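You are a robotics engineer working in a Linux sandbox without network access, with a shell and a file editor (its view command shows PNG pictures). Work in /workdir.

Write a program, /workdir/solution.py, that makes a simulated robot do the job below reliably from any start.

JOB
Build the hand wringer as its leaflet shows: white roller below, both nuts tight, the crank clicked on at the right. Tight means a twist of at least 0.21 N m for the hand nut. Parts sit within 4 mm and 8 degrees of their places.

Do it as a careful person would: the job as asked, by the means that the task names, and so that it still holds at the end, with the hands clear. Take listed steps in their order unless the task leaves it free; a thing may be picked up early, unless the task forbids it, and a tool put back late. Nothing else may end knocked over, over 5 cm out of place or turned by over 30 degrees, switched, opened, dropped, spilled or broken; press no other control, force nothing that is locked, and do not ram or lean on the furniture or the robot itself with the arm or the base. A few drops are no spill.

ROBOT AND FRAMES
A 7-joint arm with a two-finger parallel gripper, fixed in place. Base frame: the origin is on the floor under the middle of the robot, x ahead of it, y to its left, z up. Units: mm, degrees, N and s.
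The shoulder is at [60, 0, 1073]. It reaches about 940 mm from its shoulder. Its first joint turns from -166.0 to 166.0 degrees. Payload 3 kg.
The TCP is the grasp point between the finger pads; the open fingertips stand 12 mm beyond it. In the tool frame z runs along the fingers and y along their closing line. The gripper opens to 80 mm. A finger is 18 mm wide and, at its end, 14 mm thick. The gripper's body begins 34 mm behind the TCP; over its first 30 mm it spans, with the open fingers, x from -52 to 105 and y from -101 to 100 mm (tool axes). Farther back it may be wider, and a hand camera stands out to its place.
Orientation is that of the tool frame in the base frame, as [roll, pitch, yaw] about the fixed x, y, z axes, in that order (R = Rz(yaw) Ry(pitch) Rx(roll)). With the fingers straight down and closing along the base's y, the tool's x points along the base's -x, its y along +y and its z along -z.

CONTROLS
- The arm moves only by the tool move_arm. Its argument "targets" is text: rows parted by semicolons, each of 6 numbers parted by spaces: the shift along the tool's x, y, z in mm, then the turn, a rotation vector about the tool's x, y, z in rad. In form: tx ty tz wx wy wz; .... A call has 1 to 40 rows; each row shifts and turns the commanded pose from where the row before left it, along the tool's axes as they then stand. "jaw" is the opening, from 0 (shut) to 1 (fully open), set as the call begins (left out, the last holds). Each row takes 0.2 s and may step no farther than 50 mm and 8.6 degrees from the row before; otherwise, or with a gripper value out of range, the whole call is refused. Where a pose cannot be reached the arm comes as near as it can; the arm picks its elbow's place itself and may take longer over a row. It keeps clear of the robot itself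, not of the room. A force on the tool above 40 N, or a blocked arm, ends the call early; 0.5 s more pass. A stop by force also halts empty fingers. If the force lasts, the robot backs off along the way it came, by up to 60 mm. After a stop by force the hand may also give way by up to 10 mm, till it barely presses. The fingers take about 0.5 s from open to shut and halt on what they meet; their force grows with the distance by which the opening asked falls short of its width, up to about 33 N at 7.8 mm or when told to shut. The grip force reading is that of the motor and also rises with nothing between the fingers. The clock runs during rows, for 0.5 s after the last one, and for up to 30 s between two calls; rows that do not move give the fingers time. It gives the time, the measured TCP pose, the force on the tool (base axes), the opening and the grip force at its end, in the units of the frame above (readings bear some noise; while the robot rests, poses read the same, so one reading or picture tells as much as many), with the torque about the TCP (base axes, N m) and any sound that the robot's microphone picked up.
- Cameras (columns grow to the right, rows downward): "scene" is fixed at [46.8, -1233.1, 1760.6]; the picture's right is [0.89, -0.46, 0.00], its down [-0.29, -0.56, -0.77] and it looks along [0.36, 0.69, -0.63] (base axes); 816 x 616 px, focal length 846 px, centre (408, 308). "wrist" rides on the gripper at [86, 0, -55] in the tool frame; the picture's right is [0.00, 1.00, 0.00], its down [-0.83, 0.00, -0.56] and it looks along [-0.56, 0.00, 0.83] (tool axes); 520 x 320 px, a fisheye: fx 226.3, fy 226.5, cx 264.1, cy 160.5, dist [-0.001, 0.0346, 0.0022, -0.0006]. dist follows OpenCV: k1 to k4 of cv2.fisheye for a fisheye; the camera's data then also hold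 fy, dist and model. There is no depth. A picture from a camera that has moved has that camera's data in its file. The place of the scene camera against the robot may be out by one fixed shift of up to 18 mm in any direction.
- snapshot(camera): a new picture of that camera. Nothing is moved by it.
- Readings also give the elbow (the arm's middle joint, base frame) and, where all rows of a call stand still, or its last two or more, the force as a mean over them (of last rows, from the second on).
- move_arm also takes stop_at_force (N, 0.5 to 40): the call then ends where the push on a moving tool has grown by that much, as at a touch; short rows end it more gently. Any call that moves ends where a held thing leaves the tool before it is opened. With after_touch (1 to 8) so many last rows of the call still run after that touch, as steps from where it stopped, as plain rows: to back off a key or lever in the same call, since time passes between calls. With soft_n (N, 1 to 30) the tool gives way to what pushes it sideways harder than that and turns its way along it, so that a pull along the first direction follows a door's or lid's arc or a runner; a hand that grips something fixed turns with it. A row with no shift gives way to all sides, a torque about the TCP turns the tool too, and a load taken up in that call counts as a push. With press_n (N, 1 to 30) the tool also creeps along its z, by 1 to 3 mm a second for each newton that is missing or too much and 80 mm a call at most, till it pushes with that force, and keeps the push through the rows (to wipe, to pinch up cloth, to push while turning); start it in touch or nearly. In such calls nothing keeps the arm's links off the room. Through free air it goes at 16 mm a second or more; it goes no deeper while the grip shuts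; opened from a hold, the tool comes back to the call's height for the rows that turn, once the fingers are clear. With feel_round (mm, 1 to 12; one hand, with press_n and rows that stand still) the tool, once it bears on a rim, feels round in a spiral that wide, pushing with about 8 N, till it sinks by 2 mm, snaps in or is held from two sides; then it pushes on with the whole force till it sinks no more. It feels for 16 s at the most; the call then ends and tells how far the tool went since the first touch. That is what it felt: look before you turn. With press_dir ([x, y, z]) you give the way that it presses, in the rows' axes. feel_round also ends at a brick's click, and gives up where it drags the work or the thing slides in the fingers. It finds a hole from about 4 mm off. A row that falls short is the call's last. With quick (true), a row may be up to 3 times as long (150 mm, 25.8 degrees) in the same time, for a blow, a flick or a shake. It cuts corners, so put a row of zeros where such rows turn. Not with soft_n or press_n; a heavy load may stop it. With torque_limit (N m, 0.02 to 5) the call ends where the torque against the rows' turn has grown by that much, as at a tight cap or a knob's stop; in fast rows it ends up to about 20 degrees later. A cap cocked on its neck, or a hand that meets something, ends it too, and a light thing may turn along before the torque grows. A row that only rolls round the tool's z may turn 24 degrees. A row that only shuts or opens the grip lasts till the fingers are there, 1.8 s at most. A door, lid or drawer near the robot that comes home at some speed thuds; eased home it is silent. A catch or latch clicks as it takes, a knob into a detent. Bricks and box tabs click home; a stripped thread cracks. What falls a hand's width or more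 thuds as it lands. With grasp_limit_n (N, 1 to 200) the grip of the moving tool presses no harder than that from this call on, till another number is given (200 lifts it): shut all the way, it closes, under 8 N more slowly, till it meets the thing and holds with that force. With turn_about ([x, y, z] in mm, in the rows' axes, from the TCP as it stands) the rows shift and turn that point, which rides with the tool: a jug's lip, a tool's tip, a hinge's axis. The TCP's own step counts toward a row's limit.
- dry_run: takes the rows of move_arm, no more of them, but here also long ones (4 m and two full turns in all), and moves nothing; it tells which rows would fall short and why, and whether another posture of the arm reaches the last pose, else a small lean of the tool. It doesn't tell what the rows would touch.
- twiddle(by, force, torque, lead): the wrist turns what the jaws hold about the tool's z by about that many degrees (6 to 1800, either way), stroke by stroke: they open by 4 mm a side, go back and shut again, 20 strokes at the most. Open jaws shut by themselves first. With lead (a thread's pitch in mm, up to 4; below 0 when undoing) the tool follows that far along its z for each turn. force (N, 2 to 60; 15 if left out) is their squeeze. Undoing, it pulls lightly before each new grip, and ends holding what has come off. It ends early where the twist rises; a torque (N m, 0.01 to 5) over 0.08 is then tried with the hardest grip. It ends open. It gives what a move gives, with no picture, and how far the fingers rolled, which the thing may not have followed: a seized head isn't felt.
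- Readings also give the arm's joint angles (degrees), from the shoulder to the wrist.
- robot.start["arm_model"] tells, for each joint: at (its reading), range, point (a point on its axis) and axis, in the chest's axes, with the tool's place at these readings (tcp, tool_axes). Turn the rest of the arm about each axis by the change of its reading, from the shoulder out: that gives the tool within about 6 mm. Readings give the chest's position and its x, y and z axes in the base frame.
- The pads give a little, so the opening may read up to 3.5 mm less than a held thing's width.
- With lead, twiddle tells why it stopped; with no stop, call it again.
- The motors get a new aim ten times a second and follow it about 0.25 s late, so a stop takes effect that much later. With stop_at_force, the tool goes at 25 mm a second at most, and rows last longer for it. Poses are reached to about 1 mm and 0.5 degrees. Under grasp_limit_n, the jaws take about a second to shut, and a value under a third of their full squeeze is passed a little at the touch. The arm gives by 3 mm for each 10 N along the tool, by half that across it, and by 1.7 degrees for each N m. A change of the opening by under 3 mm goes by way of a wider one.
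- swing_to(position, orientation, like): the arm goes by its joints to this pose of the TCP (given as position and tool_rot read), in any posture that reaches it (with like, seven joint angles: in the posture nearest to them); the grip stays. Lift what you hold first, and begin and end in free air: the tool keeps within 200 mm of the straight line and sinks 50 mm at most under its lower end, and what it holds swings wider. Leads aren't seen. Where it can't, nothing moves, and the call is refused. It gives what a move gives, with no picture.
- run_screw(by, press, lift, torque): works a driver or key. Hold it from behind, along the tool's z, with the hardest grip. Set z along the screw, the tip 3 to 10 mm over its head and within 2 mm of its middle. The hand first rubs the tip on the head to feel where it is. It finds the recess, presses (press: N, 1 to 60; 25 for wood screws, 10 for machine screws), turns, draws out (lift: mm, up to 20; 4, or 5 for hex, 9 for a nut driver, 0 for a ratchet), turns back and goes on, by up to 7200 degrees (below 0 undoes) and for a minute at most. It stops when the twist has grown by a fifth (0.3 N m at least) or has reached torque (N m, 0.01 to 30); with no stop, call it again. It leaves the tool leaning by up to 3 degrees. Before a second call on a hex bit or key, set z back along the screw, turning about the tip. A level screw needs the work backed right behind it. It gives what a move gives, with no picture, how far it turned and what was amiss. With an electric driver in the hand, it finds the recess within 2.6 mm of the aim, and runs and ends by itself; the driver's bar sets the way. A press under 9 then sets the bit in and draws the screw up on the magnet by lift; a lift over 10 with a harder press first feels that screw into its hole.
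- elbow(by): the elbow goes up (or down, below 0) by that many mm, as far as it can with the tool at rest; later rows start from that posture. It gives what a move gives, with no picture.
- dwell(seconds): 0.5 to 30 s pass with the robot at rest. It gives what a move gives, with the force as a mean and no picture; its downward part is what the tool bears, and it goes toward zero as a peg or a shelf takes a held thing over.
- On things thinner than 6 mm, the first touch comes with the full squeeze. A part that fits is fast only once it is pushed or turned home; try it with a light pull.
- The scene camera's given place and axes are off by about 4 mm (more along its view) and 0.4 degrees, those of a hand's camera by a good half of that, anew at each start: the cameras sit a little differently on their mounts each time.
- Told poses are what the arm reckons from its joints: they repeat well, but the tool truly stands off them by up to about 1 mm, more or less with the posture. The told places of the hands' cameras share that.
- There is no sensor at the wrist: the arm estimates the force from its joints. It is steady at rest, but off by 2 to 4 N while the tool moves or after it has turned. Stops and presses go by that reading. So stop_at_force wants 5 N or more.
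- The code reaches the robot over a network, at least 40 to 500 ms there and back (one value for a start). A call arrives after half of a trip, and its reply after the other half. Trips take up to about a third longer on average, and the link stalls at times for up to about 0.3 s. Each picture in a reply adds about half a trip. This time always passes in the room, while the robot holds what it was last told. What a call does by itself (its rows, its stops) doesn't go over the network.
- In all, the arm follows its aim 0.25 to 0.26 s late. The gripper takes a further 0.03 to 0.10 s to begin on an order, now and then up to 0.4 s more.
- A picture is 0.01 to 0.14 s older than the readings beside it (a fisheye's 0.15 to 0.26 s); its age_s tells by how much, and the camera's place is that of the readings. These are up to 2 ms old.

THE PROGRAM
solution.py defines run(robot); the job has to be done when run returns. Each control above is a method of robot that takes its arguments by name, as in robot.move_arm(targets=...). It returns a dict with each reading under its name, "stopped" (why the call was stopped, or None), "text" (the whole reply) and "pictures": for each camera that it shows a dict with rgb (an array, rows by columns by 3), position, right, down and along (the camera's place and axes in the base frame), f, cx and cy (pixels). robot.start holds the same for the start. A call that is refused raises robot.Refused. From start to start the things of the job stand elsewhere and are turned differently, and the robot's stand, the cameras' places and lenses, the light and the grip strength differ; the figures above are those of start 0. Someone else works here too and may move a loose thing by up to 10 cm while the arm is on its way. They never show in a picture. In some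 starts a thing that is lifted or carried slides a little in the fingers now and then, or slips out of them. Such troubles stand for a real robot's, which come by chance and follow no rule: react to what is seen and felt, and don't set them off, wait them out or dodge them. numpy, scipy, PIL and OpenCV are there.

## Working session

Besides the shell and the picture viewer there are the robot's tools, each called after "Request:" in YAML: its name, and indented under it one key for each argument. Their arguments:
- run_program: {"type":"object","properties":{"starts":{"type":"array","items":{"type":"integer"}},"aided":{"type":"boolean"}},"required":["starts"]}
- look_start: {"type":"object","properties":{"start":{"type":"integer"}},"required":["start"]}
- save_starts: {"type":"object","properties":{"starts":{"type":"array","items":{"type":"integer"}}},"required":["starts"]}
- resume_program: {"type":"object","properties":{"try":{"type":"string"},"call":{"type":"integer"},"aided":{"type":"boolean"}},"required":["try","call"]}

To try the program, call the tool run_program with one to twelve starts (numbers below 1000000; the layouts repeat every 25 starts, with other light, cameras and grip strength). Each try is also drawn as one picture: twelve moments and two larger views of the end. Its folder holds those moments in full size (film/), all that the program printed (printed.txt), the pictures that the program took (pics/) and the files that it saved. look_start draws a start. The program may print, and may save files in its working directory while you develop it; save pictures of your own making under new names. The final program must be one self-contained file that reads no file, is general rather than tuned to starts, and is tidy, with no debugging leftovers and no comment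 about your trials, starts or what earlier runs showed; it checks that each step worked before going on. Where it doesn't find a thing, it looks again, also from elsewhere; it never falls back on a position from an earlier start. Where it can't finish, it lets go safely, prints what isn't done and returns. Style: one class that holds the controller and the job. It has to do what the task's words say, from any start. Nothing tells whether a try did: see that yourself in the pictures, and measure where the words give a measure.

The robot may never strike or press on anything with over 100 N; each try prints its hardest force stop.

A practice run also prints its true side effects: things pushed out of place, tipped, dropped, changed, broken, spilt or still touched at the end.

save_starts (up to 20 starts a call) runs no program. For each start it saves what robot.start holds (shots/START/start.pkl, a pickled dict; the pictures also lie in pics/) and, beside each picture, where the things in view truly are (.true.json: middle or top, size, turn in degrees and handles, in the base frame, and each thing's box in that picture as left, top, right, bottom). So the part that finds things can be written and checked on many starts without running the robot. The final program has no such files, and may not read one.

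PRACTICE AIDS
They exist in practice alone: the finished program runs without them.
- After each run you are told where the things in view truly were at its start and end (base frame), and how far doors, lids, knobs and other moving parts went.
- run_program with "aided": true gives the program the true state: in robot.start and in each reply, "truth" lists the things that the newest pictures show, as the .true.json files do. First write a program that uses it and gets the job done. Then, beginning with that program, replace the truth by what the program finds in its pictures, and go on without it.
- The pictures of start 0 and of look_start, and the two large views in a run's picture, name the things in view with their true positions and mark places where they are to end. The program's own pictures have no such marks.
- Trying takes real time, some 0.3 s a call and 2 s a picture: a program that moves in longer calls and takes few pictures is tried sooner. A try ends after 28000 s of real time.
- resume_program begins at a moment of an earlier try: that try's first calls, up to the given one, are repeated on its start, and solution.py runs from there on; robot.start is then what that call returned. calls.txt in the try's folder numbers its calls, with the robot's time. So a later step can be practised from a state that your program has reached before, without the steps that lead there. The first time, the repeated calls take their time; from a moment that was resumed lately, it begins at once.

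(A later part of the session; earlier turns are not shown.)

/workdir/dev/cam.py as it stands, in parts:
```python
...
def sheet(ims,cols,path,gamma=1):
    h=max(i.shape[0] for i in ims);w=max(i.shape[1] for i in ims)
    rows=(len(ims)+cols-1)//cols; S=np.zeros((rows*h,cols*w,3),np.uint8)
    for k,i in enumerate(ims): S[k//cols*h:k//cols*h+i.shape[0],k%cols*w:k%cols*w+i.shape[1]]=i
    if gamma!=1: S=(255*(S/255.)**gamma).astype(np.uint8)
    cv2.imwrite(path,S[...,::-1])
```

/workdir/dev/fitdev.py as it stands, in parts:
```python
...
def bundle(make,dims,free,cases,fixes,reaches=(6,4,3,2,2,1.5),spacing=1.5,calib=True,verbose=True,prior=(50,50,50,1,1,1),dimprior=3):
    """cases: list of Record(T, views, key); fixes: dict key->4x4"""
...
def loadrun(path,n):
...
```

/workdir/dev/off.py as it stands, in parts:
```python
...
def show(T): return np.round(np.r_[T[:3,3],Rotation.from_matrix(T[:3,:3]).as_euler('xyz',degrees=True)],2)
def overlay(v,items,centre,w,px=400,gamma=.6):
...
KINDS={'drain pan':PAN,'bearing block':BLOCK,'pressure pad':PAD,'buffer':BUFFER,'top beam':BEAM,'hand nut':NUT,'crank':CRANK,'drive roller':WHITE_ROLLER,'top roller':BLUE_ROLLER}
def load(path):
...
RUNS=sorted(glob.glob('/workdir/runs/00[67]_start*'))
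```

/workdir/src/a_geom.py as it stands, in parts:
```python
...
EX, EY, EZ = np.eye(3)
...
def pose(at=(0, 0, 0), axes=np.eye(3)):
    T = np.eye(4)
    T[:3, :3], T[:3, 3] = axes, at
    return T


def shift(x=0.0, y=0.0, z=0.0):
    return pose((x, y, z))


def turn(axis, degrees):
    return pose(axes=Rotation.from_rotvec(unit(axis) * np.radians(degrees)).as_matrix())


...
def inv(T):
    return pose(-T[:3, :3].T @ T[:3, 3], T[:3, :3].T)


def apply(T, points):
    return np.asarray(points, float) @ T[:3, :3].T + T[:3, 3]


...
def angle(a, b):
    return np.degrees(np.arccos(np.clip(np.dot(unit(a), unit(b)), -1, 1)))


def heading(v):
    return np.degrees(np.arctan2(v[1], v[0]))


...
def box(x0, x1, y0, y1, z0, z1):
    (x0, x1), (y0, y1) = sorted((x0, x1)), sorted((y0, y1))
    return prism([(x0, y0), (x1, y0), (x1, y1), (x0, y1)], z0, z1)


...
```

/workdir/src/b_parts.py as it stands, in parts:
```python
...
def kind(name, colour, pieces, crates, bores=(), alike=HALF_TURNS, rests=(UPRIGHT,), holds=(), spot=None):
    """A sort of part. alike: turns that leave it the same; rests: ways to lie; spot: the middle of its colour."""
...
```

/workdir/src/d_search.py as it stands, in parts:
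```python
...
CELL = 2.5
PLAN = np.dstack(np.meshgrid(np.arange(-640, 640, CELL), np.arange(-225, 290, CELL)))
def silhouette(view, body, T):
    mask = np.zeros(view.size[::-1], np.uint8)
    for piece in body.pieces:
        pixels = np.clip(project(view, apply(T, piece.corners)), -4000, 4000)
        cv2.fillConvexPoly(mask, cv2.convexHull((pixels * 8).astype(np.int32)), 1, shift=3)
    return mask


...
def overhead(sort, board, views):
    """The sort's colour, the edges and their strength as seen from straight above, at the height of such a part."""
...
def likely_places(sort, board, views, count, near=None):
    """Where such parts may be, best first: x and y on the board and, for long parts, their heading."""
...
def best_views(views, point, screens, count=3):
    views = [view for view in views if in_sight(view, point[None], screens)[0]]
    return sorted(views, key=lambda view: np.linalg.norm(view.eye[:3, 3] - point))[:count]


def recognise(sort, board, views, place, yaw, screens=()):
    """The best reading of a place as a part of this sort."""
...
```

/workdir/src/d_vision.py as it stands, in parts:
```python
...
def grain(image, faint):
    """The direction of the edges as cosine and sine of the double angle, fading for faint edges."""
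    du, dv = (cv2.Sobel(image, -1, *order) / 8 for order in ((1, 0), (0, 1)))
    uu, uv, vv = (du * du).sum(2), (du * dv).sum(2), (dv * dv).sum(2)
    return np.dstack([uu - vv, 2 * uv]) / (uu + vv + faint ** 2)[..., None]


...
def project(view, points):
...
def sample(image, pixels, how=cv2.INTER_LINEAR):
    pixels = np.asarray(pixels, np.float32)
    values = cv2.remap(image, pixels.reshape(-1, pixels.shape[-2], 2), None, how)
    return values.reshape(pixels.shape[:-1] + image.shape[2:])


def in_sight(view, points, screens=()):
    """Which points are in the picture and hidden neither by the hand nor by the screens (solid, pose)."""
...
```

```bash
cd /workdir/dev && cat > g3.py <<'EOF'
from off import *
def one(p):
    out=[]
    r=load(p); B=r.F@BOARD_AT; sv=[v for v in r.V if v.name=='survey']+r.V[:1]
    B2=fit(BOARD.body,B,sv,(3,3,.3,.02,.02,1))
    out.append(f'== {r.n} {show(inv(r.F0)@r.F)} {show(inv(r.told)@r.mount)} board {show(inv(B)@B2)} wood {sv[0].wood}')
    for name,k in KINDS.items():
        if len(sys.argv)>1 and name not in sys.argv[1:]: continue
        tr=[t for t in r.truth if t['name']==name]; t0=time.time()
        pl=likely_places(k,B,sv,len(tr)+3); t1=time.time(); s=''
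        for place,yaw in pl:
            b=recognise(k,B,sv,place,yaw,[(FRAME.body,r.F)])
            if b.pose is None: s+=' none';continue
            c=apply(b.pose,k.middle); t=min(tr,key=lambda t:np.linalg.norm(t['centre']-c)); d=np.linalg.norm(t['centre']-c)
            tilt=angle(b.pose[:3,2],EZ)
            s+=(f' [{b.score:.2f} d{d:.0f}'+(f' t{tilt:.0f}/{t["tilt"]}' if max(tilt,t['tilt'])>2 and 'roller' not in name else '')+']') if d<20 else f' x{b.score:.2f}'
        out.append(f'{name[-8:]:8s} {t1-t0:.1f} {time.time()-t1:.1f}'+s)
    return '\n'.join(out)
import multiprocessing as mp
cv2.setNumThreads(1)
with mp.Pool(2) as P:
    for o in P.imap(one,RUNS): print(o)
EOF
OMP_NUM_THREADS=1 OPENBLAS_NUM_THREADS=1 python g3.py
```

```text
== 15 [ 0.52 -0.89 -0.04 -0.09  0.01  0.  ] [ 1.72  3.05 -0.31  0.1   0.2  -0.28] board [ 1.9   1.39 -0.16  0.    0.   -0.01] wood [ 5.25 -0.01 -0.17]
rain pan 1.4 0.7 [0.43 d2] x0.22 x0.15 x0.31
ng block 0.4 8.8 [0.24 d2] [0.30 d2] [0.08 d11 t90/90] [0.08 d7] x0.08 x0.04 x0.07
sure pad 0.4 4.5 [0.39 d2] [0.34 d2 t90/90] x0.08 x0.09 x0.13
buffer   0.3 0.5 [0.57 d1] [0.57 d1] x0.14
top beam 1.1 0.5 [0.57 d2] x0.12 x0.19 x0.07
hand nut 0.3 2.1 x0.12 x0.15 [0.31 d2] [0.32 d2] x0.08
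crank    0.3 2.1 [0.31 d2] x0.08 x0.09 x0.07
e roller 1.1 0.7 [0.43 d3] x0.18 x0.11 x0.10
p roller 1.2 0.1 [0.46 d1]
== 6 [-0.91  0.43  1.    0.04  0.02  0.04] [ 0.67 -0.13 -1.25 -0.02 -0.14 -0.05] board [ 0.82  0.77 -0.42 -0.   -0.   -0.01] wood [ 4.97 -0.   -0.27]
rain pan 1.5 1.0 [0.32 d1] x0.19 x0.19 x0.17
ng block 0.2 6.4 [0.42 d1] [0.37 d1] [0.38 d1 t24/24] [0.35 d1] x0.05 x0.02 x0.07
sure pad 0.4 4.2 [0.32 d1 t25/23] [0.37 d1] x0.09 x0.07 x0.11
buffer   0.3 0.8 [0.35 d2 t90/90] [0.61 d1] x0.13
top beam 1.2 0.7 [0.52 d1] x0.14 x0.17 x0.38
hand nut 0.3 1.9 x0.13 x0.12 [0.40 d1] x0.07 [0.39 d2]
crank    0.2 2.1 [0.39 d1] [0.09 d19] x0.10 x0.07
e roller 1.2 0.6 [0.48 d1] x0.18 x0.23 x0.16
p roller 1.3 0.1 [0.47 d1]
== 9 [ 0.61  0.63  0.51  0.02 -0.05 -0.01] [ 0.58  3.82 -3.08 -0.05 -0.11 -0.09] board [-1.58  1.16 -0.37  0.    0.    0.05] wood [ 4.81  0.01 -0.28]
rain pan 1.2 0.5 [0.34 d1] x0.29 x0.21 x0.22
ng block 0.2 7.0 [0.38 d1] [0.39 d1] [0.36 d1] [0.12 d7] x0.05 x0.05 x0.02
sure pad 0.4 5.4 [0.34 d2 t23/24] [0.18 d2 t31/32] x0.09 x0.09 x0.07
buffer   0.3 0.8 [0.35 d1 t90/90] [0.55 d1] x0.12
top beam 1.5 0.6 x0.26 x0.26 [0.46 d1] x0.13
hand nut 0.3 2.4 x0.12 x0.09 [0.36 d1] [0.35 d2] x0.07
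crank    0.3 2.6 [0.30 d1] x0.09 x0.07 x0.07
e roller 1.2 0.5 [0.50 d2] x0.17 x0.24 x0.14
p roller 1.2 0.1 [0.50 d1]
== 0 [-0.93 -0.11 -0.06 -0.02  0.05  0.06] [-1.87  1.37  0.14 -0.05 -0.2  -0.08] board [ 1.62  0.7  -0.2  -0.    0.   -0.14] wood [ 5.05  0.02 -0.23]
rain pan 1.1 0.9 [0.34 d5] x0.21 x0.29 x0.15
ng block 0.2 5.4 [0.35 d1] [0.36 d1] [0.33 d0] [0.32 d0] x0.05 x0.06 x0.03
sure pad 0.3 6.1 [0.36 d1] [0.28 d1 t32/32] x0.09 x0.11 x0.09
buffer   0.3 0.5 [0.47 d1] [0.42 d1] x0.13
top beam 1.2 1.3 [0.61 d2 t10/10] x0.41 x0.37 x0.18
hand nut 0.2 2.3 x0.11 x0.16 x0.08 x0.10 [0.40 d1]
crank    0.2 2.1 [0.28 d1] x0.07 x0.07 x0.07
e roller 1.6 0.8 [0.43 d3] x0.20 x0.14 x0.14
p roller 2.1 0.1 [0.45 d2]
== 1 [ 0.21 -0.94  0.18 -0.1   0.02  0.01] [-0.99 -1.13  5.2  -0.06  0.23 -0.02] board [ 1.48  0.82 -0.23 -0.   -0.    0.11] wood [ 5.02 -0.02 -0.32]
rain pan 1.1 0.7 [0.31 d2 t7/6] x0.20 x0.15 x0.21
ng block 0.2 5.8 [0.34 d1] [0.38 d1] [0.28 d1] [0.34 d1] x0.03 x0.06 x0.05
sure pad 0.4 6.6 [0.34 d1 t23/23] [0.33 d1] x0.10 x0.08 x0.10
buffer   0.3 0.6 [0.33 d1] [0.55 d1] x0.13
top beam 1.1 0.5 [0.54 d1] x0.11 x0.12 x0.12
hand nut 0.2 2.1 x0.13 x0.12 x0.09 [0.37 d1] x0.09
crank    0.2 2.4 [0.41 d1] x0.09 x0.13 x0.09
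e roller 1.1 0.5 [0.42 d3] x0.15 x0.12 x0.15
p roller 1.2 0.1 [0.50 d1]
== 14 [-0.41  0.49  0.73  0.03 -0.    0.02] [-0.36  0.26 -0.2   0.01 -0.07  0.16] board [ 1.21  1.35 -0.24  0.   -0.    0.02] wood [ 4.96  0.01 -0.22]
rain pan 1.0 0.5 [0.35 d6] x0.21 x0.20 x0.15
ng block 0.3 5.1 [0.27 d1] [0.31 d1] [0.23 d1] [0.32 d0] x0.05 x0.04 x0.06
sure pad 0.4 4.3 [0.33 d1] [0.32 d1] x0.08 x0.12 x0.11
buffer   0.3 0.5 [0.37 d2 t90/90] [0.34 d2 t90/90] x0.12
top beam 1.1 0.7 [0.47 d0 t7/6] x0.19 x0.10 x0.09
hand nut 0.2 2.0 x0.12 x0.10 [0.32 d1] x0.10 x0.08
crank    0.3 2.6 [0.31 d1] x0.07 x0.06 x0.09
e roller 1.1 0.5 [0.39 d3] x0.18 x0.18 x0.11
p roller 1.1 0.1 [0.44 d2]
== 17 [ 0.04 -0.63  1.28 -0.03  0.01 -0.07] [-0.2  -1.21 -7.11  0.29  0.03  0.24] board [ 1.4   1.35 -0.26 -0.   -0.    0.03] wood [ 4.95  0.01 -0.27]
rain pan 1.3 0.7 [0.38 d4] x0.13 x0.16 x0.14
ng block 0.2 5.9 [0.30 d2] [0.30 d1] [0.26 d2] [0.29 d2] x0.04 x0.03 x0.03
sure pad 0.3 4.0 [0.38 d1] [0.34 d2] x0.09 x0.09 x0.08
buffer   0.3 0.6 [0.44 d1] [0.53 d1] x0.11
top beam 1.2 0.5 [0.57 d1] x0.16 x0.41 x0.11
hand nut 0.2 2.0 x0.13 x0.19 [0.40 d2] [0.38 d2] x0.08
crank    0.2 2.7 [0.38 d2] [0.09 d16] x0.09 x0.10
e roller 1.2 0.6 [0.41 d2] x0.09 x0.09 x0.10
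p roller 1.5 0.1 [0.46 d1]
== 20 [-1.64  0.27  0.95  0.    0.06  0.07] [-0.52  0.53 -5.23  0.14  0.02  0.26] board [ 1.26  1.4  -0.11  0.    0.    0.01] wood [ 4.87 -0.01 -0.26]
rain pan 1.2 0.7 [0.31 d7 t180/0] x0.20 x0.19 x0.07
ng block 0.2 5.7 [0.36 d2] [0.30 d2] [0.32 d2] [0.32 d2] x0.03 x0.05 x0.03
sure pad 0.4 4.7 [0.37 d2] [0.37 d2] x0.08 x0.13 x0.08
buffer   0.3 0.8 [0.36 d3 t90/90] [0.55 d2] x0.11
top beam 1.5 1.0 [0.61 d2 t4/4] x0.17 x0.11 x0.12
hand nut 0.3 2.3 x0.14 x0.14 [0.32 d2] x0.15 [0.28 d2]
crank    0.3 3.5 [0.35 d2] x0.07 x0.12 x0.11
e roller 1.3 0.5 [0.42 d2] x0.12 x0.12 x0.12
p roller 1.1 0.1 [0.46 d2]
== 37 [ 1.41 -0.7   1.38 -0.02 -0.05 -0.05] [ 0.46  2.07 -0.1   0.25  0.16  0.34] board [ 1.26  1.53 -0.33  0.   -0.    0.02] wood [ 5.08 -0.01 -0.26]
rain pan 1.5 1.5 [0.30 d2 t8/7] x0.21 x0.20 x0.18
ng block 0.3 7.8 [0.35 d2 t28/29] [0.30 d1] [0.33 d1] [0.11 d19 t90/90] x0.07 x0.05 x0.03
sure pad 0.4 7.5 [0.35 d1 t26/27] [0.29 d2] x0.08 x0.29 x0.18
buffer   0.3 0.7 [0.41 d2] [0.40 d2] x0.11
top beam 1.5 1.0 [0.64 d1 t11/10] x0.14 x0.11 x0.05
hand nut 0.3 3.2 x0.13 x0.13 [0.36 d3] x0.34 x0.24
crank    0.3 2.4 [0.38 d2] x0.09 x0.07 x0.08
e roller 1.1 1.1 [0.41 d2] x0.23 x0.07 x0.14
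p roller 1.1 0.1 [0.48 d1]
== 4 [-0.71  0.02  0.46 -0.01  0.02 -0.03] [ 0.98  0.42 -1.21  0.08  0.2   0.1 ] board [ 1.13  0.32 -0.37 -0.    0.    0.19] wood [ 5.    0.   -0.23]
rain pan 1.4 1.3 [0.35 d3 t6/5] x0.21 x0.21 x0.10
ng block 0.2 7.3 [0.26 d1] [0.15 d3] [0.22 d1] x0.08 x0.04 x0.05 x0.03
sure pad 0.4 4.0 [0.37 d1] [0.37 d1] x0.08 x0.09 x0.10
buffer   0.2 0.6 [0.52 d1] [0.45 d1] x0.11
top beam 1.2 0.6 [0.14 d19] x0.14 [0.42 d1] [0.36 d16]
hand nut 0.3 2.7 x0.16 x0.11 [0.35 d1] x0.08 x0.21
crank    0.3 2.2 [0.29 d1] [0.09 d11] x0.14 x0.09
e roller 1.1 0.7 [0.45 d2] x0.10 x0.09 x0.12
p roller 1.1 0.1 [0.47 d1]
== 7 [-0.05  0.27  0.95  0.01  0.01 -0.01] [-2.62  1.24  1.09  0.    0.2  -0.1 ] board [ 1.07  1.23 -0.18  0.    0.    0.03] wood [ 5.06  0.   -0.25]
rain pan 1.4 0.9 [0.39 d5 t177/0] x0.19 x0.18 x0.15
ng block 0.3 5.8 [0.32 d1] [0.31 d1] [0.31 d1] [0.19 d12 t90/90] x0.07 x0.05 x0.05
sure pad 0.4 4.5 [0.33 d1] [0.38 d1] x0.09 x0.08 x0.13
buffer   0.3 0.6 [0.52 d1] [0.43 d1] x0.10
top beam 1.2 0.8 [0.61 d0 t13/13] x0.11 x0.17 x0.14
hand nut 0.3 2.2 x0.17 x0.12 [0.39 d1] [0.38 d2] x0.10
crank    0.3 3.2 [0.23 d2] x0.05 x0.10 x0.10
e roller 1.3 0.7 [0.45 d2] x0.12 x0.15 x0.11
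p roller 1.2 0.1 [0.49 d1]
```

```bash
cd /workdir/dev && cat > g4.py <<'EOF'
from off import *
ims=[];ov=[]
for n in (15,9,4,0,7):
    r=load([p for p in RUNS if p.endswith(f'start{n}')][0]); B=r.F@BOARD_AT; sv=[v for v in r.V if v.name=='survey']+r.V[:1]
    for k,name in ((BLOCK,'bearing block'),(NUT,'hand nut'),(PAN,'drain pan')):
        m=overhead(k,B,sv); im=np.dstack([m[0],m[0],m[3]]); im=(im.clip(0,1)*255).astype(np.uint8).copy()
        for t in r.truth:
            if t['name']==name:
                c=(apply(inv(B),t['centre'])[:2]-PLAN[0,0])/CELL; cv2.circle(im,tuple(c.astype(int).tolist()),12,(255,0,0),1)
        for p,_ in likely_places(k,B,sv,7):
            c=(p-PLAN[0,0])/CELL; cv2.circle(im,tuple(c.astype(int).tolist()),2,(0,255,0),-1)
        ims.append(im[::-1])
    b=recognise(PAN,B,sv,*likely_places(PAN,B,sv,1)[0])
    v=[v for v in r.V if v.name=='drain pan']
    if n in (4,0,7): ov.append(overlay(v[0],[(PAN.body,b.pose)] if n!=0 else [],apply(b.pose,PAN.middle),250,512))
C.sheet(ims,3,'../v/a.png'); a=cv2.imread('../v/a.png'); cv2.imwrite('../v/a.png',np.vstack([a,np.hstack(ov)[...,::-1]]))
EOF
python g4.py
```

```text
(no output)
```

View /workdir/v/a.png

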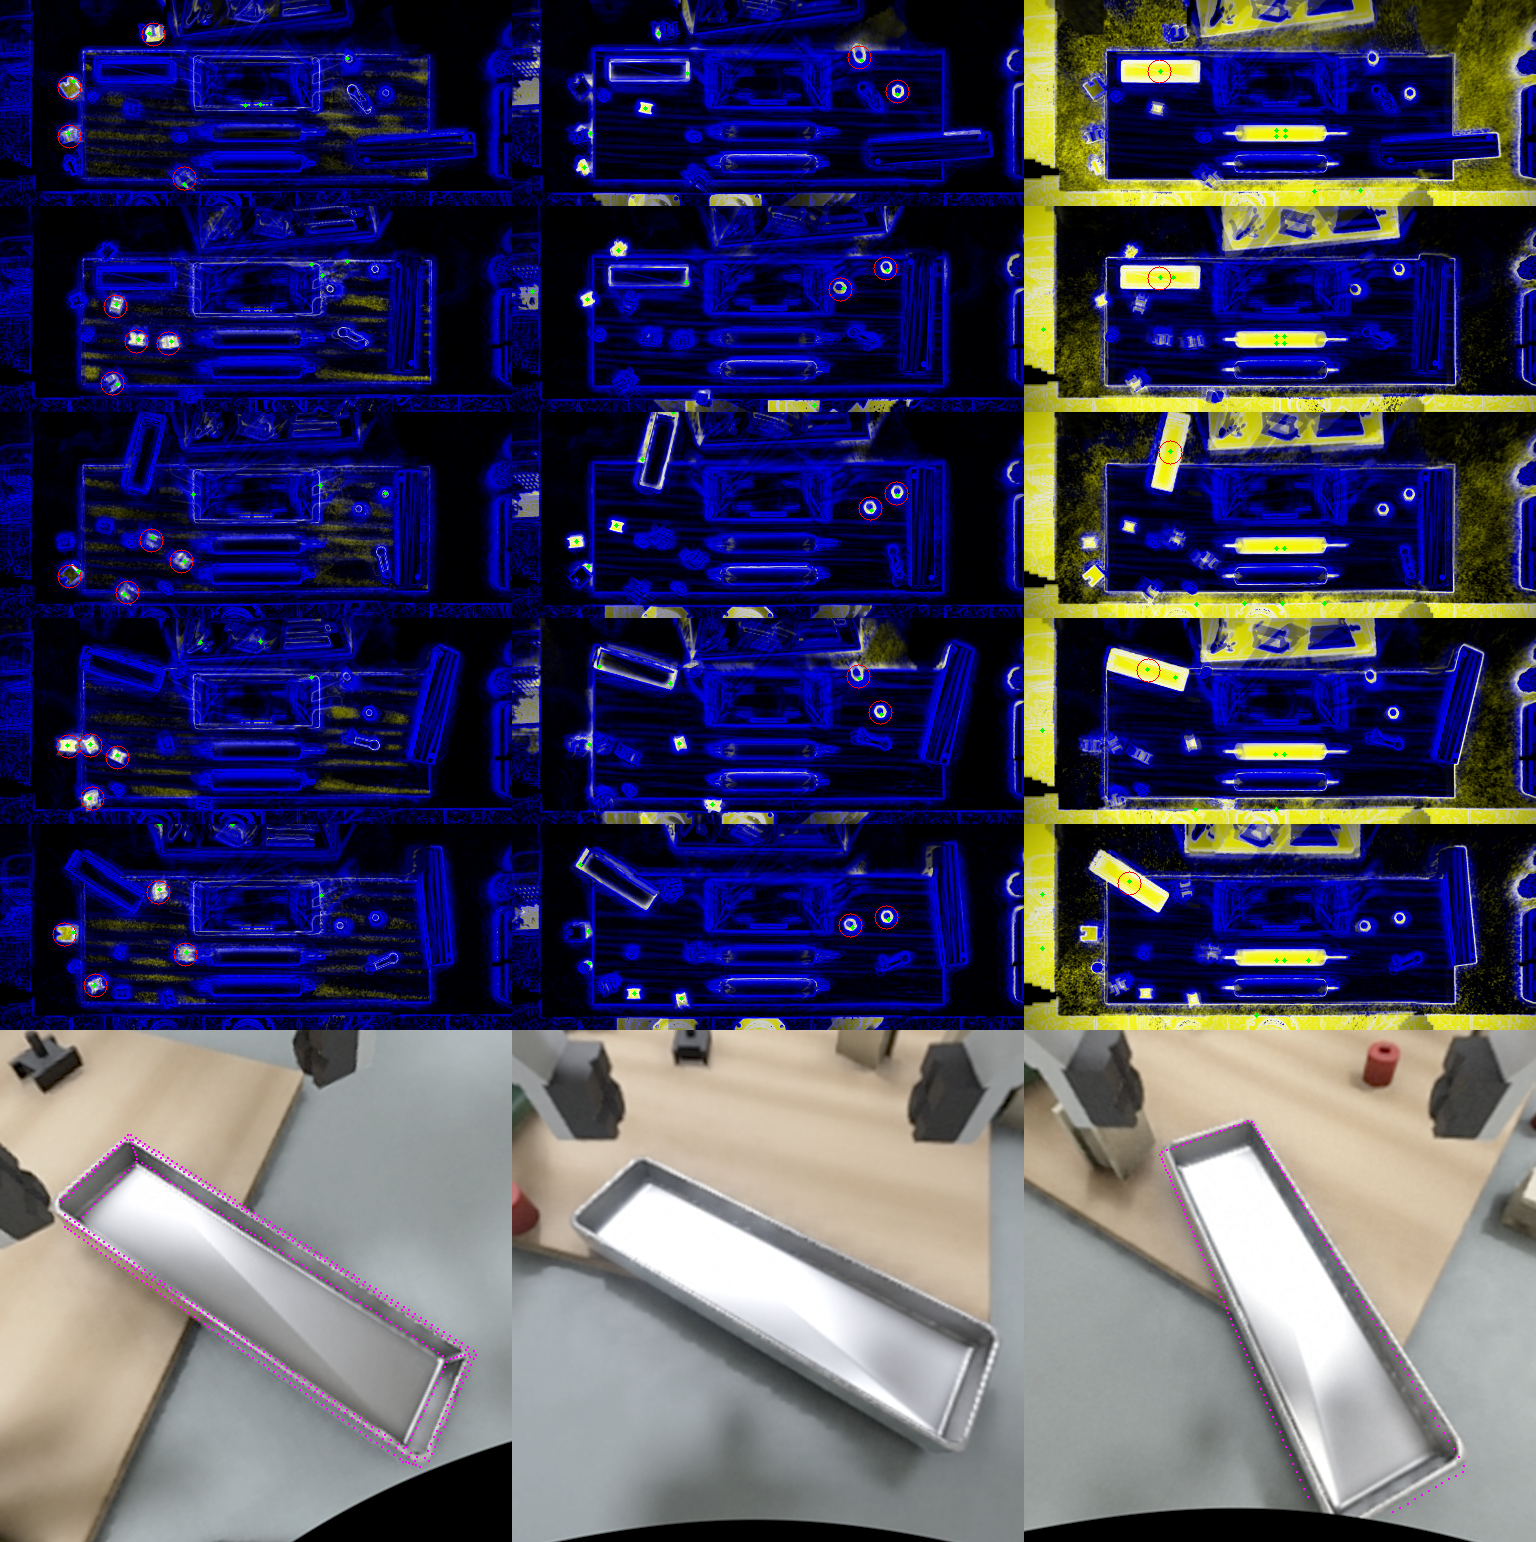

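```bash
cd /workdir/dev && cat > g5.py <<'EOF'
import off, fitdev as F, pickle
from off import *
# reference poses from close-ups, colour statistics, pan dims
cases=[];fx={};stats=[];wood=[]
for p in RUNS:
    r=load(p); B=r.F@BOARD_AT; sv=[v for v in r.V if v.name=='survey']+r.V[:1]
    for t in r.truth:
        if t['name']=='bearing block':
            b=recognise(BLOCK,B,r.V,apply(inv(B),t['centre'])[:2],None); b2=recognise(BLOCK,B,sv,apply(inv(B),t['centre'])[:2],None)
            print(r.n,'%.2f %.2f'%(b.score,b2.score),t['tilt'],round(angle(b.pose[:3,2],EZ)),round(angle(b2.pose[:3,2],EZ)),end=' | ')
            for v in best_views(r.V,np.array(t['centre']),[],5):
                m=cv2.erode(silhouette(v,BLOCK.body,b.pose),np.ones((3,3)))>0; x=v.tones[m]-v.wood; stats.append(x[np.random.permutation(len(x))[:150]])
    for v in r.V:
        pts=apply(B,np.mgrid[-430:431:10,-155:156:10,0:1].reshape(3,-1).T); pts=pts[in_sight(v,pts)]
        if len(pts)>10: x=sample(v.tones,project(v,pts))-v.wood; wood.append(x[(abs(x[:,1])<.1)&(x[:,2]<.12)])
    t=[t for t in r.truth if t['name']=='drain pan'][0]; PAN.rests=PAN.rests[:1]
    b=recognise(PAN,B,r.V,apply(inv(B),t['centre'])[:2],t['yaw']-heading(B[:3,0]))
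    V,T,f=F.loadrun(p,r.n); fx[r.n]=inv(r.told)@r.mount
    T=pose(np.array(t['centre'])+r.F[:3,3]-r.F0[:3,3],b.pose[:3,:3])@shift(z=-10)
    cases.append(Record(T=T,views=[v for v in V if v.name=='drain pan']+V[10:11],key=r.n,prior=(.7,.7,.3,.01,.005,.02)))
    print()
for nm,S in(('block',np.concatenate(stats)),('wood',np.concatenate(wood))):
    for lo in np.arange(-1.5,.7,.25):
        x=S[(S[:,0]>lo)&(S[:,0]<lo+.25)]
        if len(x)>50: print(nm,lo,len(x),'t',np.percentile(x[:,1],[5,25,50,75,95]).round(3)*100,'b',np.percentile(x[:,2],[5,25,50,75,95])*100)
def mute(p): p.edges=[]; return p
def pan(d):
    P=[box(-d.fx,d.fx,-d.fy,d.fy,0,d.b)]
    for s in(1,-1):
        P+=[box(-d.x,d.x,s*d.y,s*(d.y-d.t),d.h0,d.h),box(s*d.x,s*(d.x-d.t),d.t-d.y,d.y-d.t,d.h0,d.h),mute(box(-d.fx,d.fx,s*(d.fy+.2),s*(d.fy+.4),.5,d.h0)),mute(box(s*(d.fx+.2),s*(d.fx+.4),-d.fy,d.fy,.5,d.h0))]
    return P,[]
d=dict(fx=97,fy=25,b=2,x=100,y=28,t=2.5,h0=18,h=20)
b=F.bundle(pan,d,list(d),cases,fx,reaches=(4,3,3,2,2,1.5,1.5),spacing=2,calib=False)
C.sheet([F.overlay(v,[(b,c.T)],c.T[:3,3],240,520) for c in cases[:3] for v in c.views[:2]],3,'../v/a.png')
EOF
python g5.py
```

```text
15 0.37 0.30 0 0 0 | 15 0.38 0.31 90 90 90 | 15 0.19 0.19 0 0 0 | 15 0.35 0.24 0 0 0 | 
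6 0.33 0.42 0 0 0 | 6 0.31 0.35 0 0 0 | 6 0.24 0.38 24 20 24 | 6 0.35 0.37 0 0 0 | 
9 0.36 0.39 0 180 0 | 9 0.32 0.38 0 0 0 | 9 0.34 0.36 0 0 0 | 9 0.47 0.30 0 0 0 | 
0 0.47 0.32 0 0 0 | 0 0.47 0.36 0 0 0 | 0 0.39 0.35 0 0 0 | 0 0.42 0.33 0 0 0 | 
1 0.46 0.28 0 0 0 | 1 0.28 0.34 0 0 0 | 1 0.27 0.38 0 0 0 | 1 0.49 0.34 0 0 0 | 
14 0.34 0.23 0 0 0 | 14 0.37 0.32 0 0 0 | 14 0.43 0.27 0 0 0 | 14 0.39 0.31 0 0 0 | 
17 0.43 0.29 0 0 0 | 17 0.46 0.30 0 0 0 | 17 0.33 0.26 0 0 0 | 17 0.33 0.30 0 0 0 | 
20 0.49 0.32 0 0 0 | 20 0.40 0.32 0 0 0 | 20 0.43 0.30 0 0 0 | 20 0.49 0.36 0 0 0 | 
37 0.11 0.35 29 26 28 | 37 0.37 0.28 90 90 90 | 37 0.43 0.33 0 0 0 | 37 0.44 0.30 0 0 0 | 
4 0.33 0.17 90 90 90 | 4 0.41 0.22 0 180 0 | 4 0.18 0.22 0 0 0 | 4 0.43 0.26 0 0 0 | 
7 0.32 0.31 0 0 0 | 7 0.40 0.31 0 0 0 | 7 0.34 0.32 0 0 0 | 7 0.37 0.37 90 90 90 | 
block -1.5 862 t [-10.3  -7.1  -5.3  -3.7  -0.8] b [-16.88 -10.67  -5.84  -1.93   6.35]
block -1.25 1570 t [-9.4 -7.2 -5.6 -3.9 -1.5] b [-15.02  -9.25  -4.58  -0.46   6.9 ]
block -1.0 2644 t [-9.  -6.9 -5.5 -4.1 -1.6] b [-12.09  -7.54  -3.66   1.14   8.84]
block -0.75 4611 t [-8.2 -6.2 -5.  -3.7 -1.6] b [-9.02 -4.55 -1.08  3.58 10.37]
block -0.5 7025 t [-7.  -5.5 -4.5 -3.5 -1.7] b [-6.37 -2.    1.64  6.16 11.65]
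block -0.25 6276 t [-6.3 -5.  -4.  -3.  -1.6] b [-1.4   3.33  6.54  9.83 13.9 ]
block 0.0 4432 t [-5.7 -4.6 -3.7 -2.7 -1.1] b [ 5.15  8.63 11.21 13.39 16.2 ]
block 0.25 4337 t [-5.  -4.2 -3.5 -2.7 -1.3] b [11.37 13.96 15.16 16.35 17.78]
block 0.5 616 t [-4.7 -4.  -3.5 -2.8 -2.1] b [14.42 16.24 17.24 18.44 21.35]
wood -1.5 3095 t [-5.9 -1.6  1.3  3.6  7.4] b [-31.23 -14.12  -8.3   -2.34   6.33]
wood -1.25 5120 t [-5.5 -0.9  1.6  3.9  7.6] b [-32.64 -16.26  -7.58  -0.7    7.19]
wood -1.0 6795 t [-6.2 -1.8  0.5  2.6  6.8] b [-27.12 -11.62  -6.24  -0.54   7.81]
wood -0.75 11727 t [-5.7 -1.7  0.1  1.6  4.6] b [-15.48  -7.45  -4.18  -0.06   8.17]
wood -0.5 25730 t [-5.5 -1.1  0.3  1.5  4.5] b [-11.22  -5.28  -2.48   0.81   8.25]
wood -0.25 65845 t [-2.3 -0.1  0.5  1.3  3. ] b [-7.6  -3.31 -1.3   0.8   5.66]
wood 0.0 103390 t [-1.9 -0.9 -0.3  0.3  1.4] b [-2.95 -0.52  1.07  2.66  5.25]
wood 0.25 17351 t [-2.5 -1.6 -0.9 -0.1  1.1] b [-0.81  1.91  3.55  5.2   8.54]
wood 0.5 977 t [-3.  -1.7 -0.8  0.2  1.3] b [-0.15  2.19  4.59  8.32 11.17]
n 30261 wrms 0.224 fx=95.84(0.13) fy=25.70(0.09) b=1.70(0.17) x=99.81(0.06) y=27.57(0.03) t=1.97(0.04) h0=18.29(0.11) h=18.39(0.10)
```

View /workdir/v/a.png

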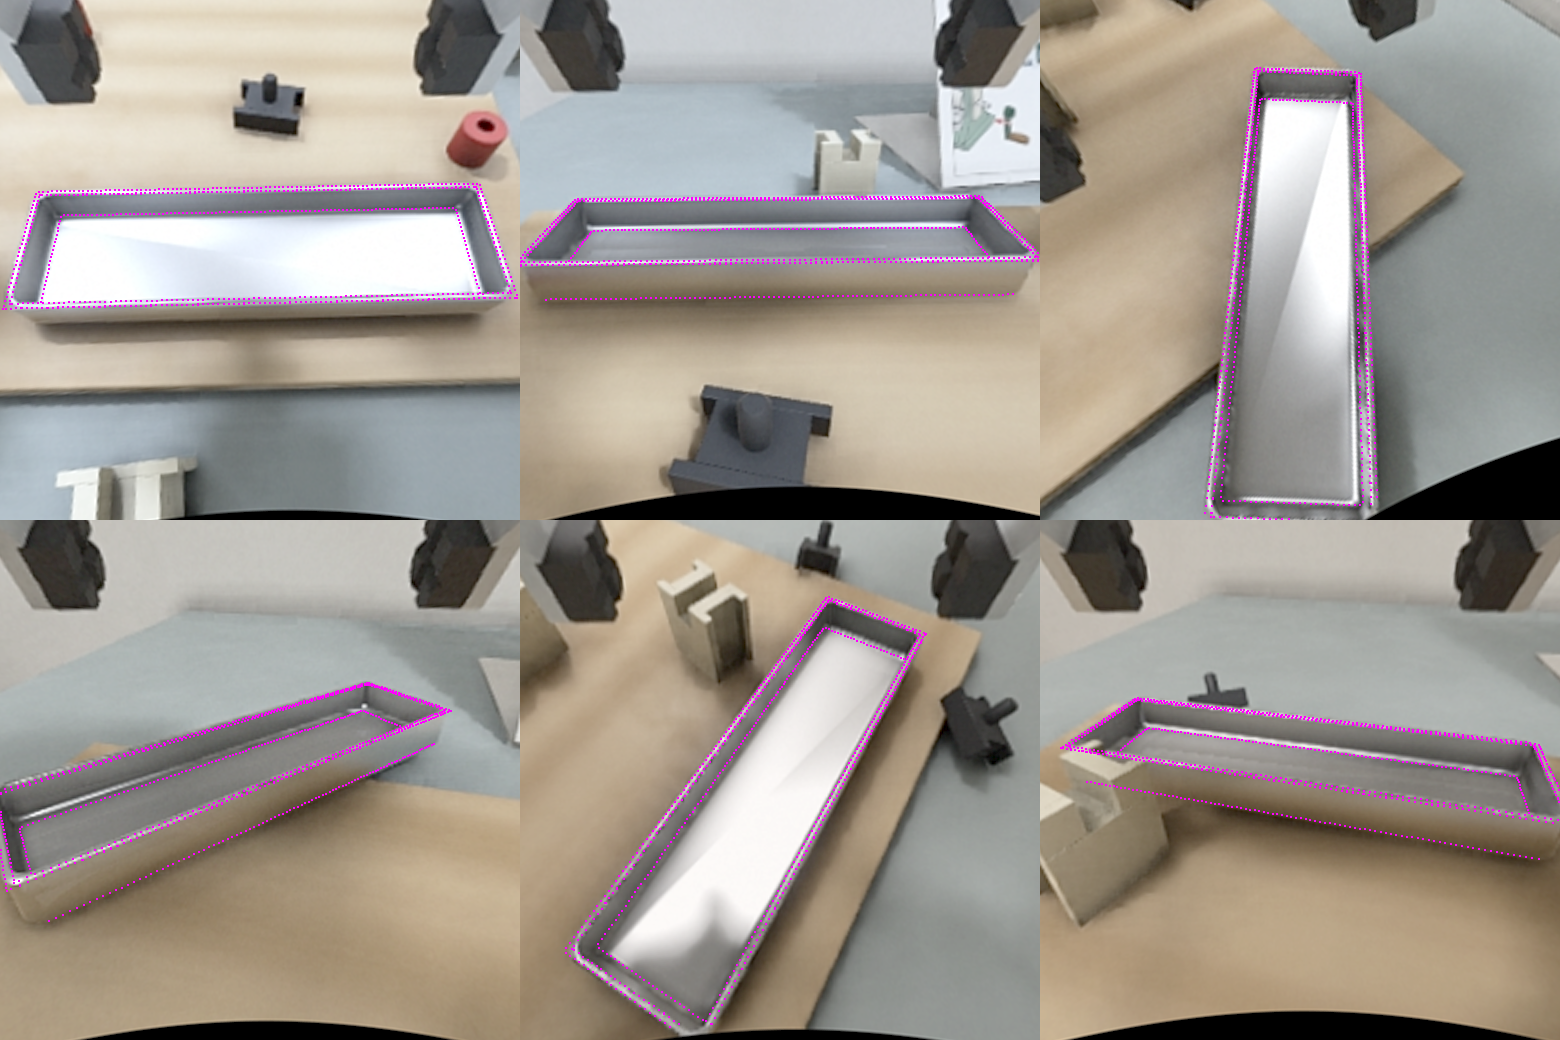

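```bash
cd /workdir && cat > dev/sub.py <<'EOF'
def sub(name,*pairs):
    p=f'/workdir/src/{name}.py'; t=open(p).read()
    for a,b in zip(pairs[::2],pairs[1::2]):
        assert t.count(a)==1,(name,t.count(a),a)
        t=t.replace(a,b)
    open(p,'w').write(t)
EOF
cd dev && python - <<'EOF'
from sub import sub
sub('b_parts','CREAM = (-9, 9), (-0.13, -0.025), (-0.12, 0.17)','CREAM = (-9, 9), (-0.13, -0.02), (-0.2, 0.19)',
'''    pieces = [box(-100, 100, -28, 28, 0, 2)]
    for s in SIDES:
        pieces += [box(-100, 100, s * 26.2, s * 28, 2, 20), box(s * 98.2, s * 100, -26.2, 26.2, 2, 20)]''',
'''    pieces = [box(-99.7, 99.7, -27.6, 27.6, 0, 2)]
    for s in SIDES:
        pieces += [box(-99.7, 99.7, s * 25.6, s * 27.6, 2, 18.8), box(s * 97, s * 99.7, -25.6, 25.6, 2, 18.8)]''',
'''0, 20)], holds=holds,
                rests=(UPRIGHT, OVER))''','0, 20)], holds=holds)',
'''for s in SIDES], holds=holds,
                rests=(UPRIGHT, OVER))''','for s in SIDES], holds=holds)',
'holds=(), spot=None):','holds=(), spot=None, painted=None):',
'''spot: the middle of its colour."""''','''spot: the middle of its colour;
    painted: which points bear that colour."""''',
'''    return Record(name=name,''','''    cloud = cloud[painted(*cloud.T)] if painted else cloud
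    return Record(name=name,''',
'random((1500, 3))','random((4000, 3))',
'sixths, (UPRIGHT, OVER, turn(EX, 90)), holds)','sixths, (UPRIGHT, OVER, turn(EX, 90)), holds, painted=lambda x, y, z: np.hypot(x, y) > 10)',
'made = kind("crank", GREEN, pieces, crates, alike=[UPRIGHT], spot=(4, 0, 9),','return kind("crank", GREEN, pieces, crates, alike=[UPRIGHT], spot=(8, 0, 9), painted=lambda x, y, z: x < 45,',
'''    made.core = made.core[(made.core[:, 0] < 45) | (made.core[:, 2] < 5)]
    return made
''','')
sub('d_vision','grain=grain(np.log(smooth + 25), 0.04))','''grain=grain(np.log(smooth + 25), 0.04),
                  coarse_grain=grain(cv2.GaussianBlur(np.log(smooth + 25), (0, 0), 1.5), 0.025))''',
'''        agree = (sample(view.grain, shifted''','''        close = np.linalg.norm(view.eye[:3, 3] - core[0]) < 0.9 * view.focal[0]
        agree = (sample(view.coarse_grain if rough and close else view.grain, shifted''',
'0.03, -0.25]','0.0, -0.25]')
sub('d_search','''(blur(colour, 7) - 0.9 * blur(colour, 20)) * blur(busy, 12)''','''(blur(colour, 0.3 * sort.size[1]) - 0.9 * blur(colour, 0.8 * sort.size[1])) * blur(busy, 15)''',
'np.mgrid[-8:8.1:step, -8:8.1:step, 0:1]','np.mgrid[-12:12.1:step, -12:12.1:step, 0:1]',
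'''np.r_[place, 15])) / 150''','''np.r_[place, 15])).clip(220) / 150''','(score > 0.012)','(score > 0.008)','score[cell] > 0.15 *','score[cell] > 0.1 *')
EOF
cat > g3.py <<'EOF'
from off import *
def one(p):
    out=[]
    r=load(p); B=r.F@BOARD_AT; sv=[v for v in r.V if v.name=='survey']+r.V[:1]
    out.append(f'== {r.n} wood sd {np.std([v.wood for v in r.V],0)*100}')
    for name,k in KINDS.items():
        if len(sys.argv)>1 and name not in sys.argv[1:]: continue
        tr=[t for t in r.truth if t['name']==name]; t0=time.time()
        pl=likely_places(k,B,sv,len(tr)+4); t1=time.time(); s=''
        def rep(b):
            if b.pose is None: return ' none'
            c=apply(b.pose,k.middle)-r.F[:3,3]+r.F0[:3,3]; t=min(tr,key=lambda t:np.linalg.norm(t['centre']-c)); d=np.linalg.norm(t['centre']-c)
            tilt=angle(b.pose[:3,2],EZ)
            return (f' [{b.score*100:.0f}'+(f' d{d:.0f}' if d>2.5 else '')+(f' t{tilt:.0f}/{t["tilt"]}' if abs(tilt-t['tilt'])>2 and 'roller' not in name else '')+']') if d<20 else f' x{b.score*100:.0f}'
        for place,yaw in pl: s+=rep(recognise(k,B,sv,place,yaw,[(FRAME.body,r.F)]))
        s+='  close:'
        for v in r.V:
            if v.name==name:
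                pl=likely_places(k,B,[v],1,(v.thing['centre'],30))
                s+=rep(recognise(k,B,[v],*pl[0],[(FRAME.body,r.F)])) if pl else ' noplace'
        out.append(f'{name[-5:]:5s}'+s)
    return '\n'.join(out)
import multiprocessing as mp
cv2.setNumThreads(1)
with mp.Pool(2) as P:
    for o in P.imap(one,RUNS): print(o)
EOF
export OMP_NUM_THREADS=1 OPENBLAS_NUM_THREADS=1; python g3.py "drain pan" "bearing block" "hand nut" "pressure pad" buffer crank "top beam"
```

```text
== 15 wood sd [12.71  0.61  2.77]
n pan [49] [44 d12] x16 x12 x8  close: [55 d3] [32]
block [24] [32] [36] [24] x5 x2 x9 x4  close: [12 d11] noplace [45] [39]
e pad [34] [39] x8 x5 x8 x6  close: [39] [44] [49] [36]
uffer [57] [57] x13  close: [55] noplace
 beam [57] x12 x19 x6 x10  close: [55] [56 d13]
d nut x12 x16 [33] x8 [37] x11  close: [39] [32]
crank [31] x8 x8 x8 x6  close: [17] [36]
== 6 wood sd [12.67  0.41  1.42]
n pan [36] x14 x13 x9 x12  close: [49 d5 t11/0] [31 d3]
block [38] [42] [37] [35] x3 x9 x6 x6  close: [36] x18 [45] [26 d10]
e pad [32] [37] x9 x9 x11 x7  close: [44] [58] [28 t27/23] x10
uffer [35] [62] x13  close: [47] [58] [36] [33]
 beam [52] x14 x17 x38 x15  close: [56] [66]
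d nut x13 x11 [43] x10 [39] x13  close: [34] [22]
crank [39] [11 d16] x10 x7 x9  close: [33] noplace
== 9 wood sd [13.88  0.42  2.27]
n pan [40] [32 d13] [32 d15] x14 x13  close: [36 d3] [29]
block [38] [39] [40] [36] x8 x4 x5 x2  close: [43] [20 d12]
e pad [12 d3] [34] x9 x8 x8 x6  close: [40] [39] [19 d10 t122/32] [19 d14 t45/32]
uffer [34] [55] x12  close: [48] noplace [43] [36 d10]
 beam x26 x24 [46] x13 x35  close: x33 [16 d4]
d nut x12 x10 [39] [36] x6 x5  close: [35] [15 d3]
crank [30] x9 x9 x10 x8  close: [27] [34]
== 0 wood sd [15.14  0.28  1.97]
n pan [36 t2/0] x20 x16 x17 x10  close: [47] [31]
block [34] [35] [36] [32] x8 x6 x5 x5  close: [42] noplace
e pad [36] [28] x10 x9 x5 x11  close: [31] [38] [34] [37]
uffer [42] [47] x13  close: [50] noplace
 beam [61] x41 x37 x18 x10  close: [56] [37 d15 t14/10]
d nut x12 x17 x7 x10 [42] x11  close: [36] [27]
crank [28] [9] x6 x7 x9  close: x8 [43]
== 1 wood sd [12.72  0.32  1.89]
n pan [35] x19 x18 x9 x25  close: [30 d11 t0/6] [32 d3]
block [38] [28] [34] [34] x6 x5 x5 x4  close: [44] [32]
e pad [33] [34] x11 x8 x10 x6  close: [47] [47] [26] [36 d3]
uffer [33] [55] x15  close: [39] [41 d3 t90/0]
 beam [54] x12 x12 x12 x10  close: [10 d15] [45 d16]
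d nut x12 x13 x10 [40] x7 x15  close: [38] [25]
crank [41] [11] x15 x9 x13  close: [33] [42]
== 14 wood sd [9.12 0.35 1.39]
n pan [33 d3] [31 d13] x12 x15 x9  close: [48 d3] [32]
block [27] [31] [23] [32] x7 x9 x6 x6  close: [18] [22 d9]
e pad [33] [32] x7 x9 x7 x8  close: [43] [43]
uffer [37] [34] x11  close: [38] [39]
 beam [47] x19 x10 x9 x12  close: [54 d5 t11/6] [63]
d nut x11 x10 [36] x10 x6 x8  close: [39] [9 d17 t90/0]
crank [31] [9 d8] x7 x9 x8  close: [31] [31]
== 17 wood sd [10.43  0.33  2.57]
n pan [38] x16 x13 x8 x14  close: [34] [33]
block [30] [26] [33] [34] x5 x7 x4 x7  close: [47] [25]
e pad [38] [34] x9 x9 x9 x7  close: [44] [44]
uffer [44] [53] x11  close: [56] [29 d13 t90/0]
 beam [57] x41 x41 x11 x27  close: [74] [59 d10]
d nut x11 x18 [43] [40] x9 x12  close: [39] [36]
crank [38] [10 d11] x9 x10 x9  close: [30] [14]
== 20 wood sd [15.71  0.33  2.4 ]
n pan [29] x15 x15 x10 x8  close: [37] [28 d4]
block [36] [34] [31] [33] x4 x7 x5 x8  close: [47] x16
e pad [37] [37] x6 x6 x8 x14  close: [48] [44]
uffer [36] [55] x10  close: [39] [29] [46] [21 d7 t90/0]
 beam [61] x17 x11 x12 x23  close: [65] [68]
d nut x15 x13 [36] x16 x6 [32]  close: [43] [25]
crank [35] [11 d15] x12 x11 x7  close: [27] [18 d4]
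== 37 wood sd [10.42  0.37  1.37]
n pan [31] x13 x16 x11 x9  close: [51] [34 d3]
block [35] [34] [37] [33] x4 x8 x9 x4  close: [44] [16 d19] [49] noplace [18 d3 t25/29] noplace
e pad [35] [29] x9 x8 x8 x18  close: [32] [42] [21] [25 d4 t11/0]
uffer [41] [40] x11  close: [47] [46]
 beam [64] x14 x11 x5 x14  close: [56 d5 t17/10] x50
d nut x13 x15 x26 [41] x32 x6  close: [40] [29]
crank [38] [10] x9 x8 x8  close: [19] [42]
== 4 wood sd [11.05  0.52  2.91]
n pan [38] x18 x18 x8 x9  close: [45] [33]
block [30] [26] [29] [17 d9 t98/90] x4 x4 x3 x7  close: [39] noplace [48] [27 d4]
e pad [37] [37] x7 x8 x10 x7  close: [45] [44]
uffer [52] [45] x11  close: [49] [12]
 beam [14 d20] [14 d20] [42] [42] x14  close: [47] [66 d3]
d nut x16 x11 [37] [39] x21 x6  close: [42] [34 d3]
crank [29] [9 d17] x12 x9 x10  close: [36] noplace
== 7 wood sd [9.82 0.28 1.48]
n pan [39 d3 t2/0] x12 x17 x10 x9  close: [47 d4] [28 d4 t5/0]
block [32] [33] [34] [37] x6 x10 x5 x6  close: [41] noplace [41] x18
e pad [33] [38] x6 x10 x8 x8  close: [44] [57]
uffer [52] [43] x10  close: [52] [45]
 beam [61] x11 x17 x15 x9  close: [58] noplace
d nut x17 x12 [43] [41] x10 x6  close: [41] [30]
crank [23] [8] x11 x10 x9  close: [20] [20 d5]
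```

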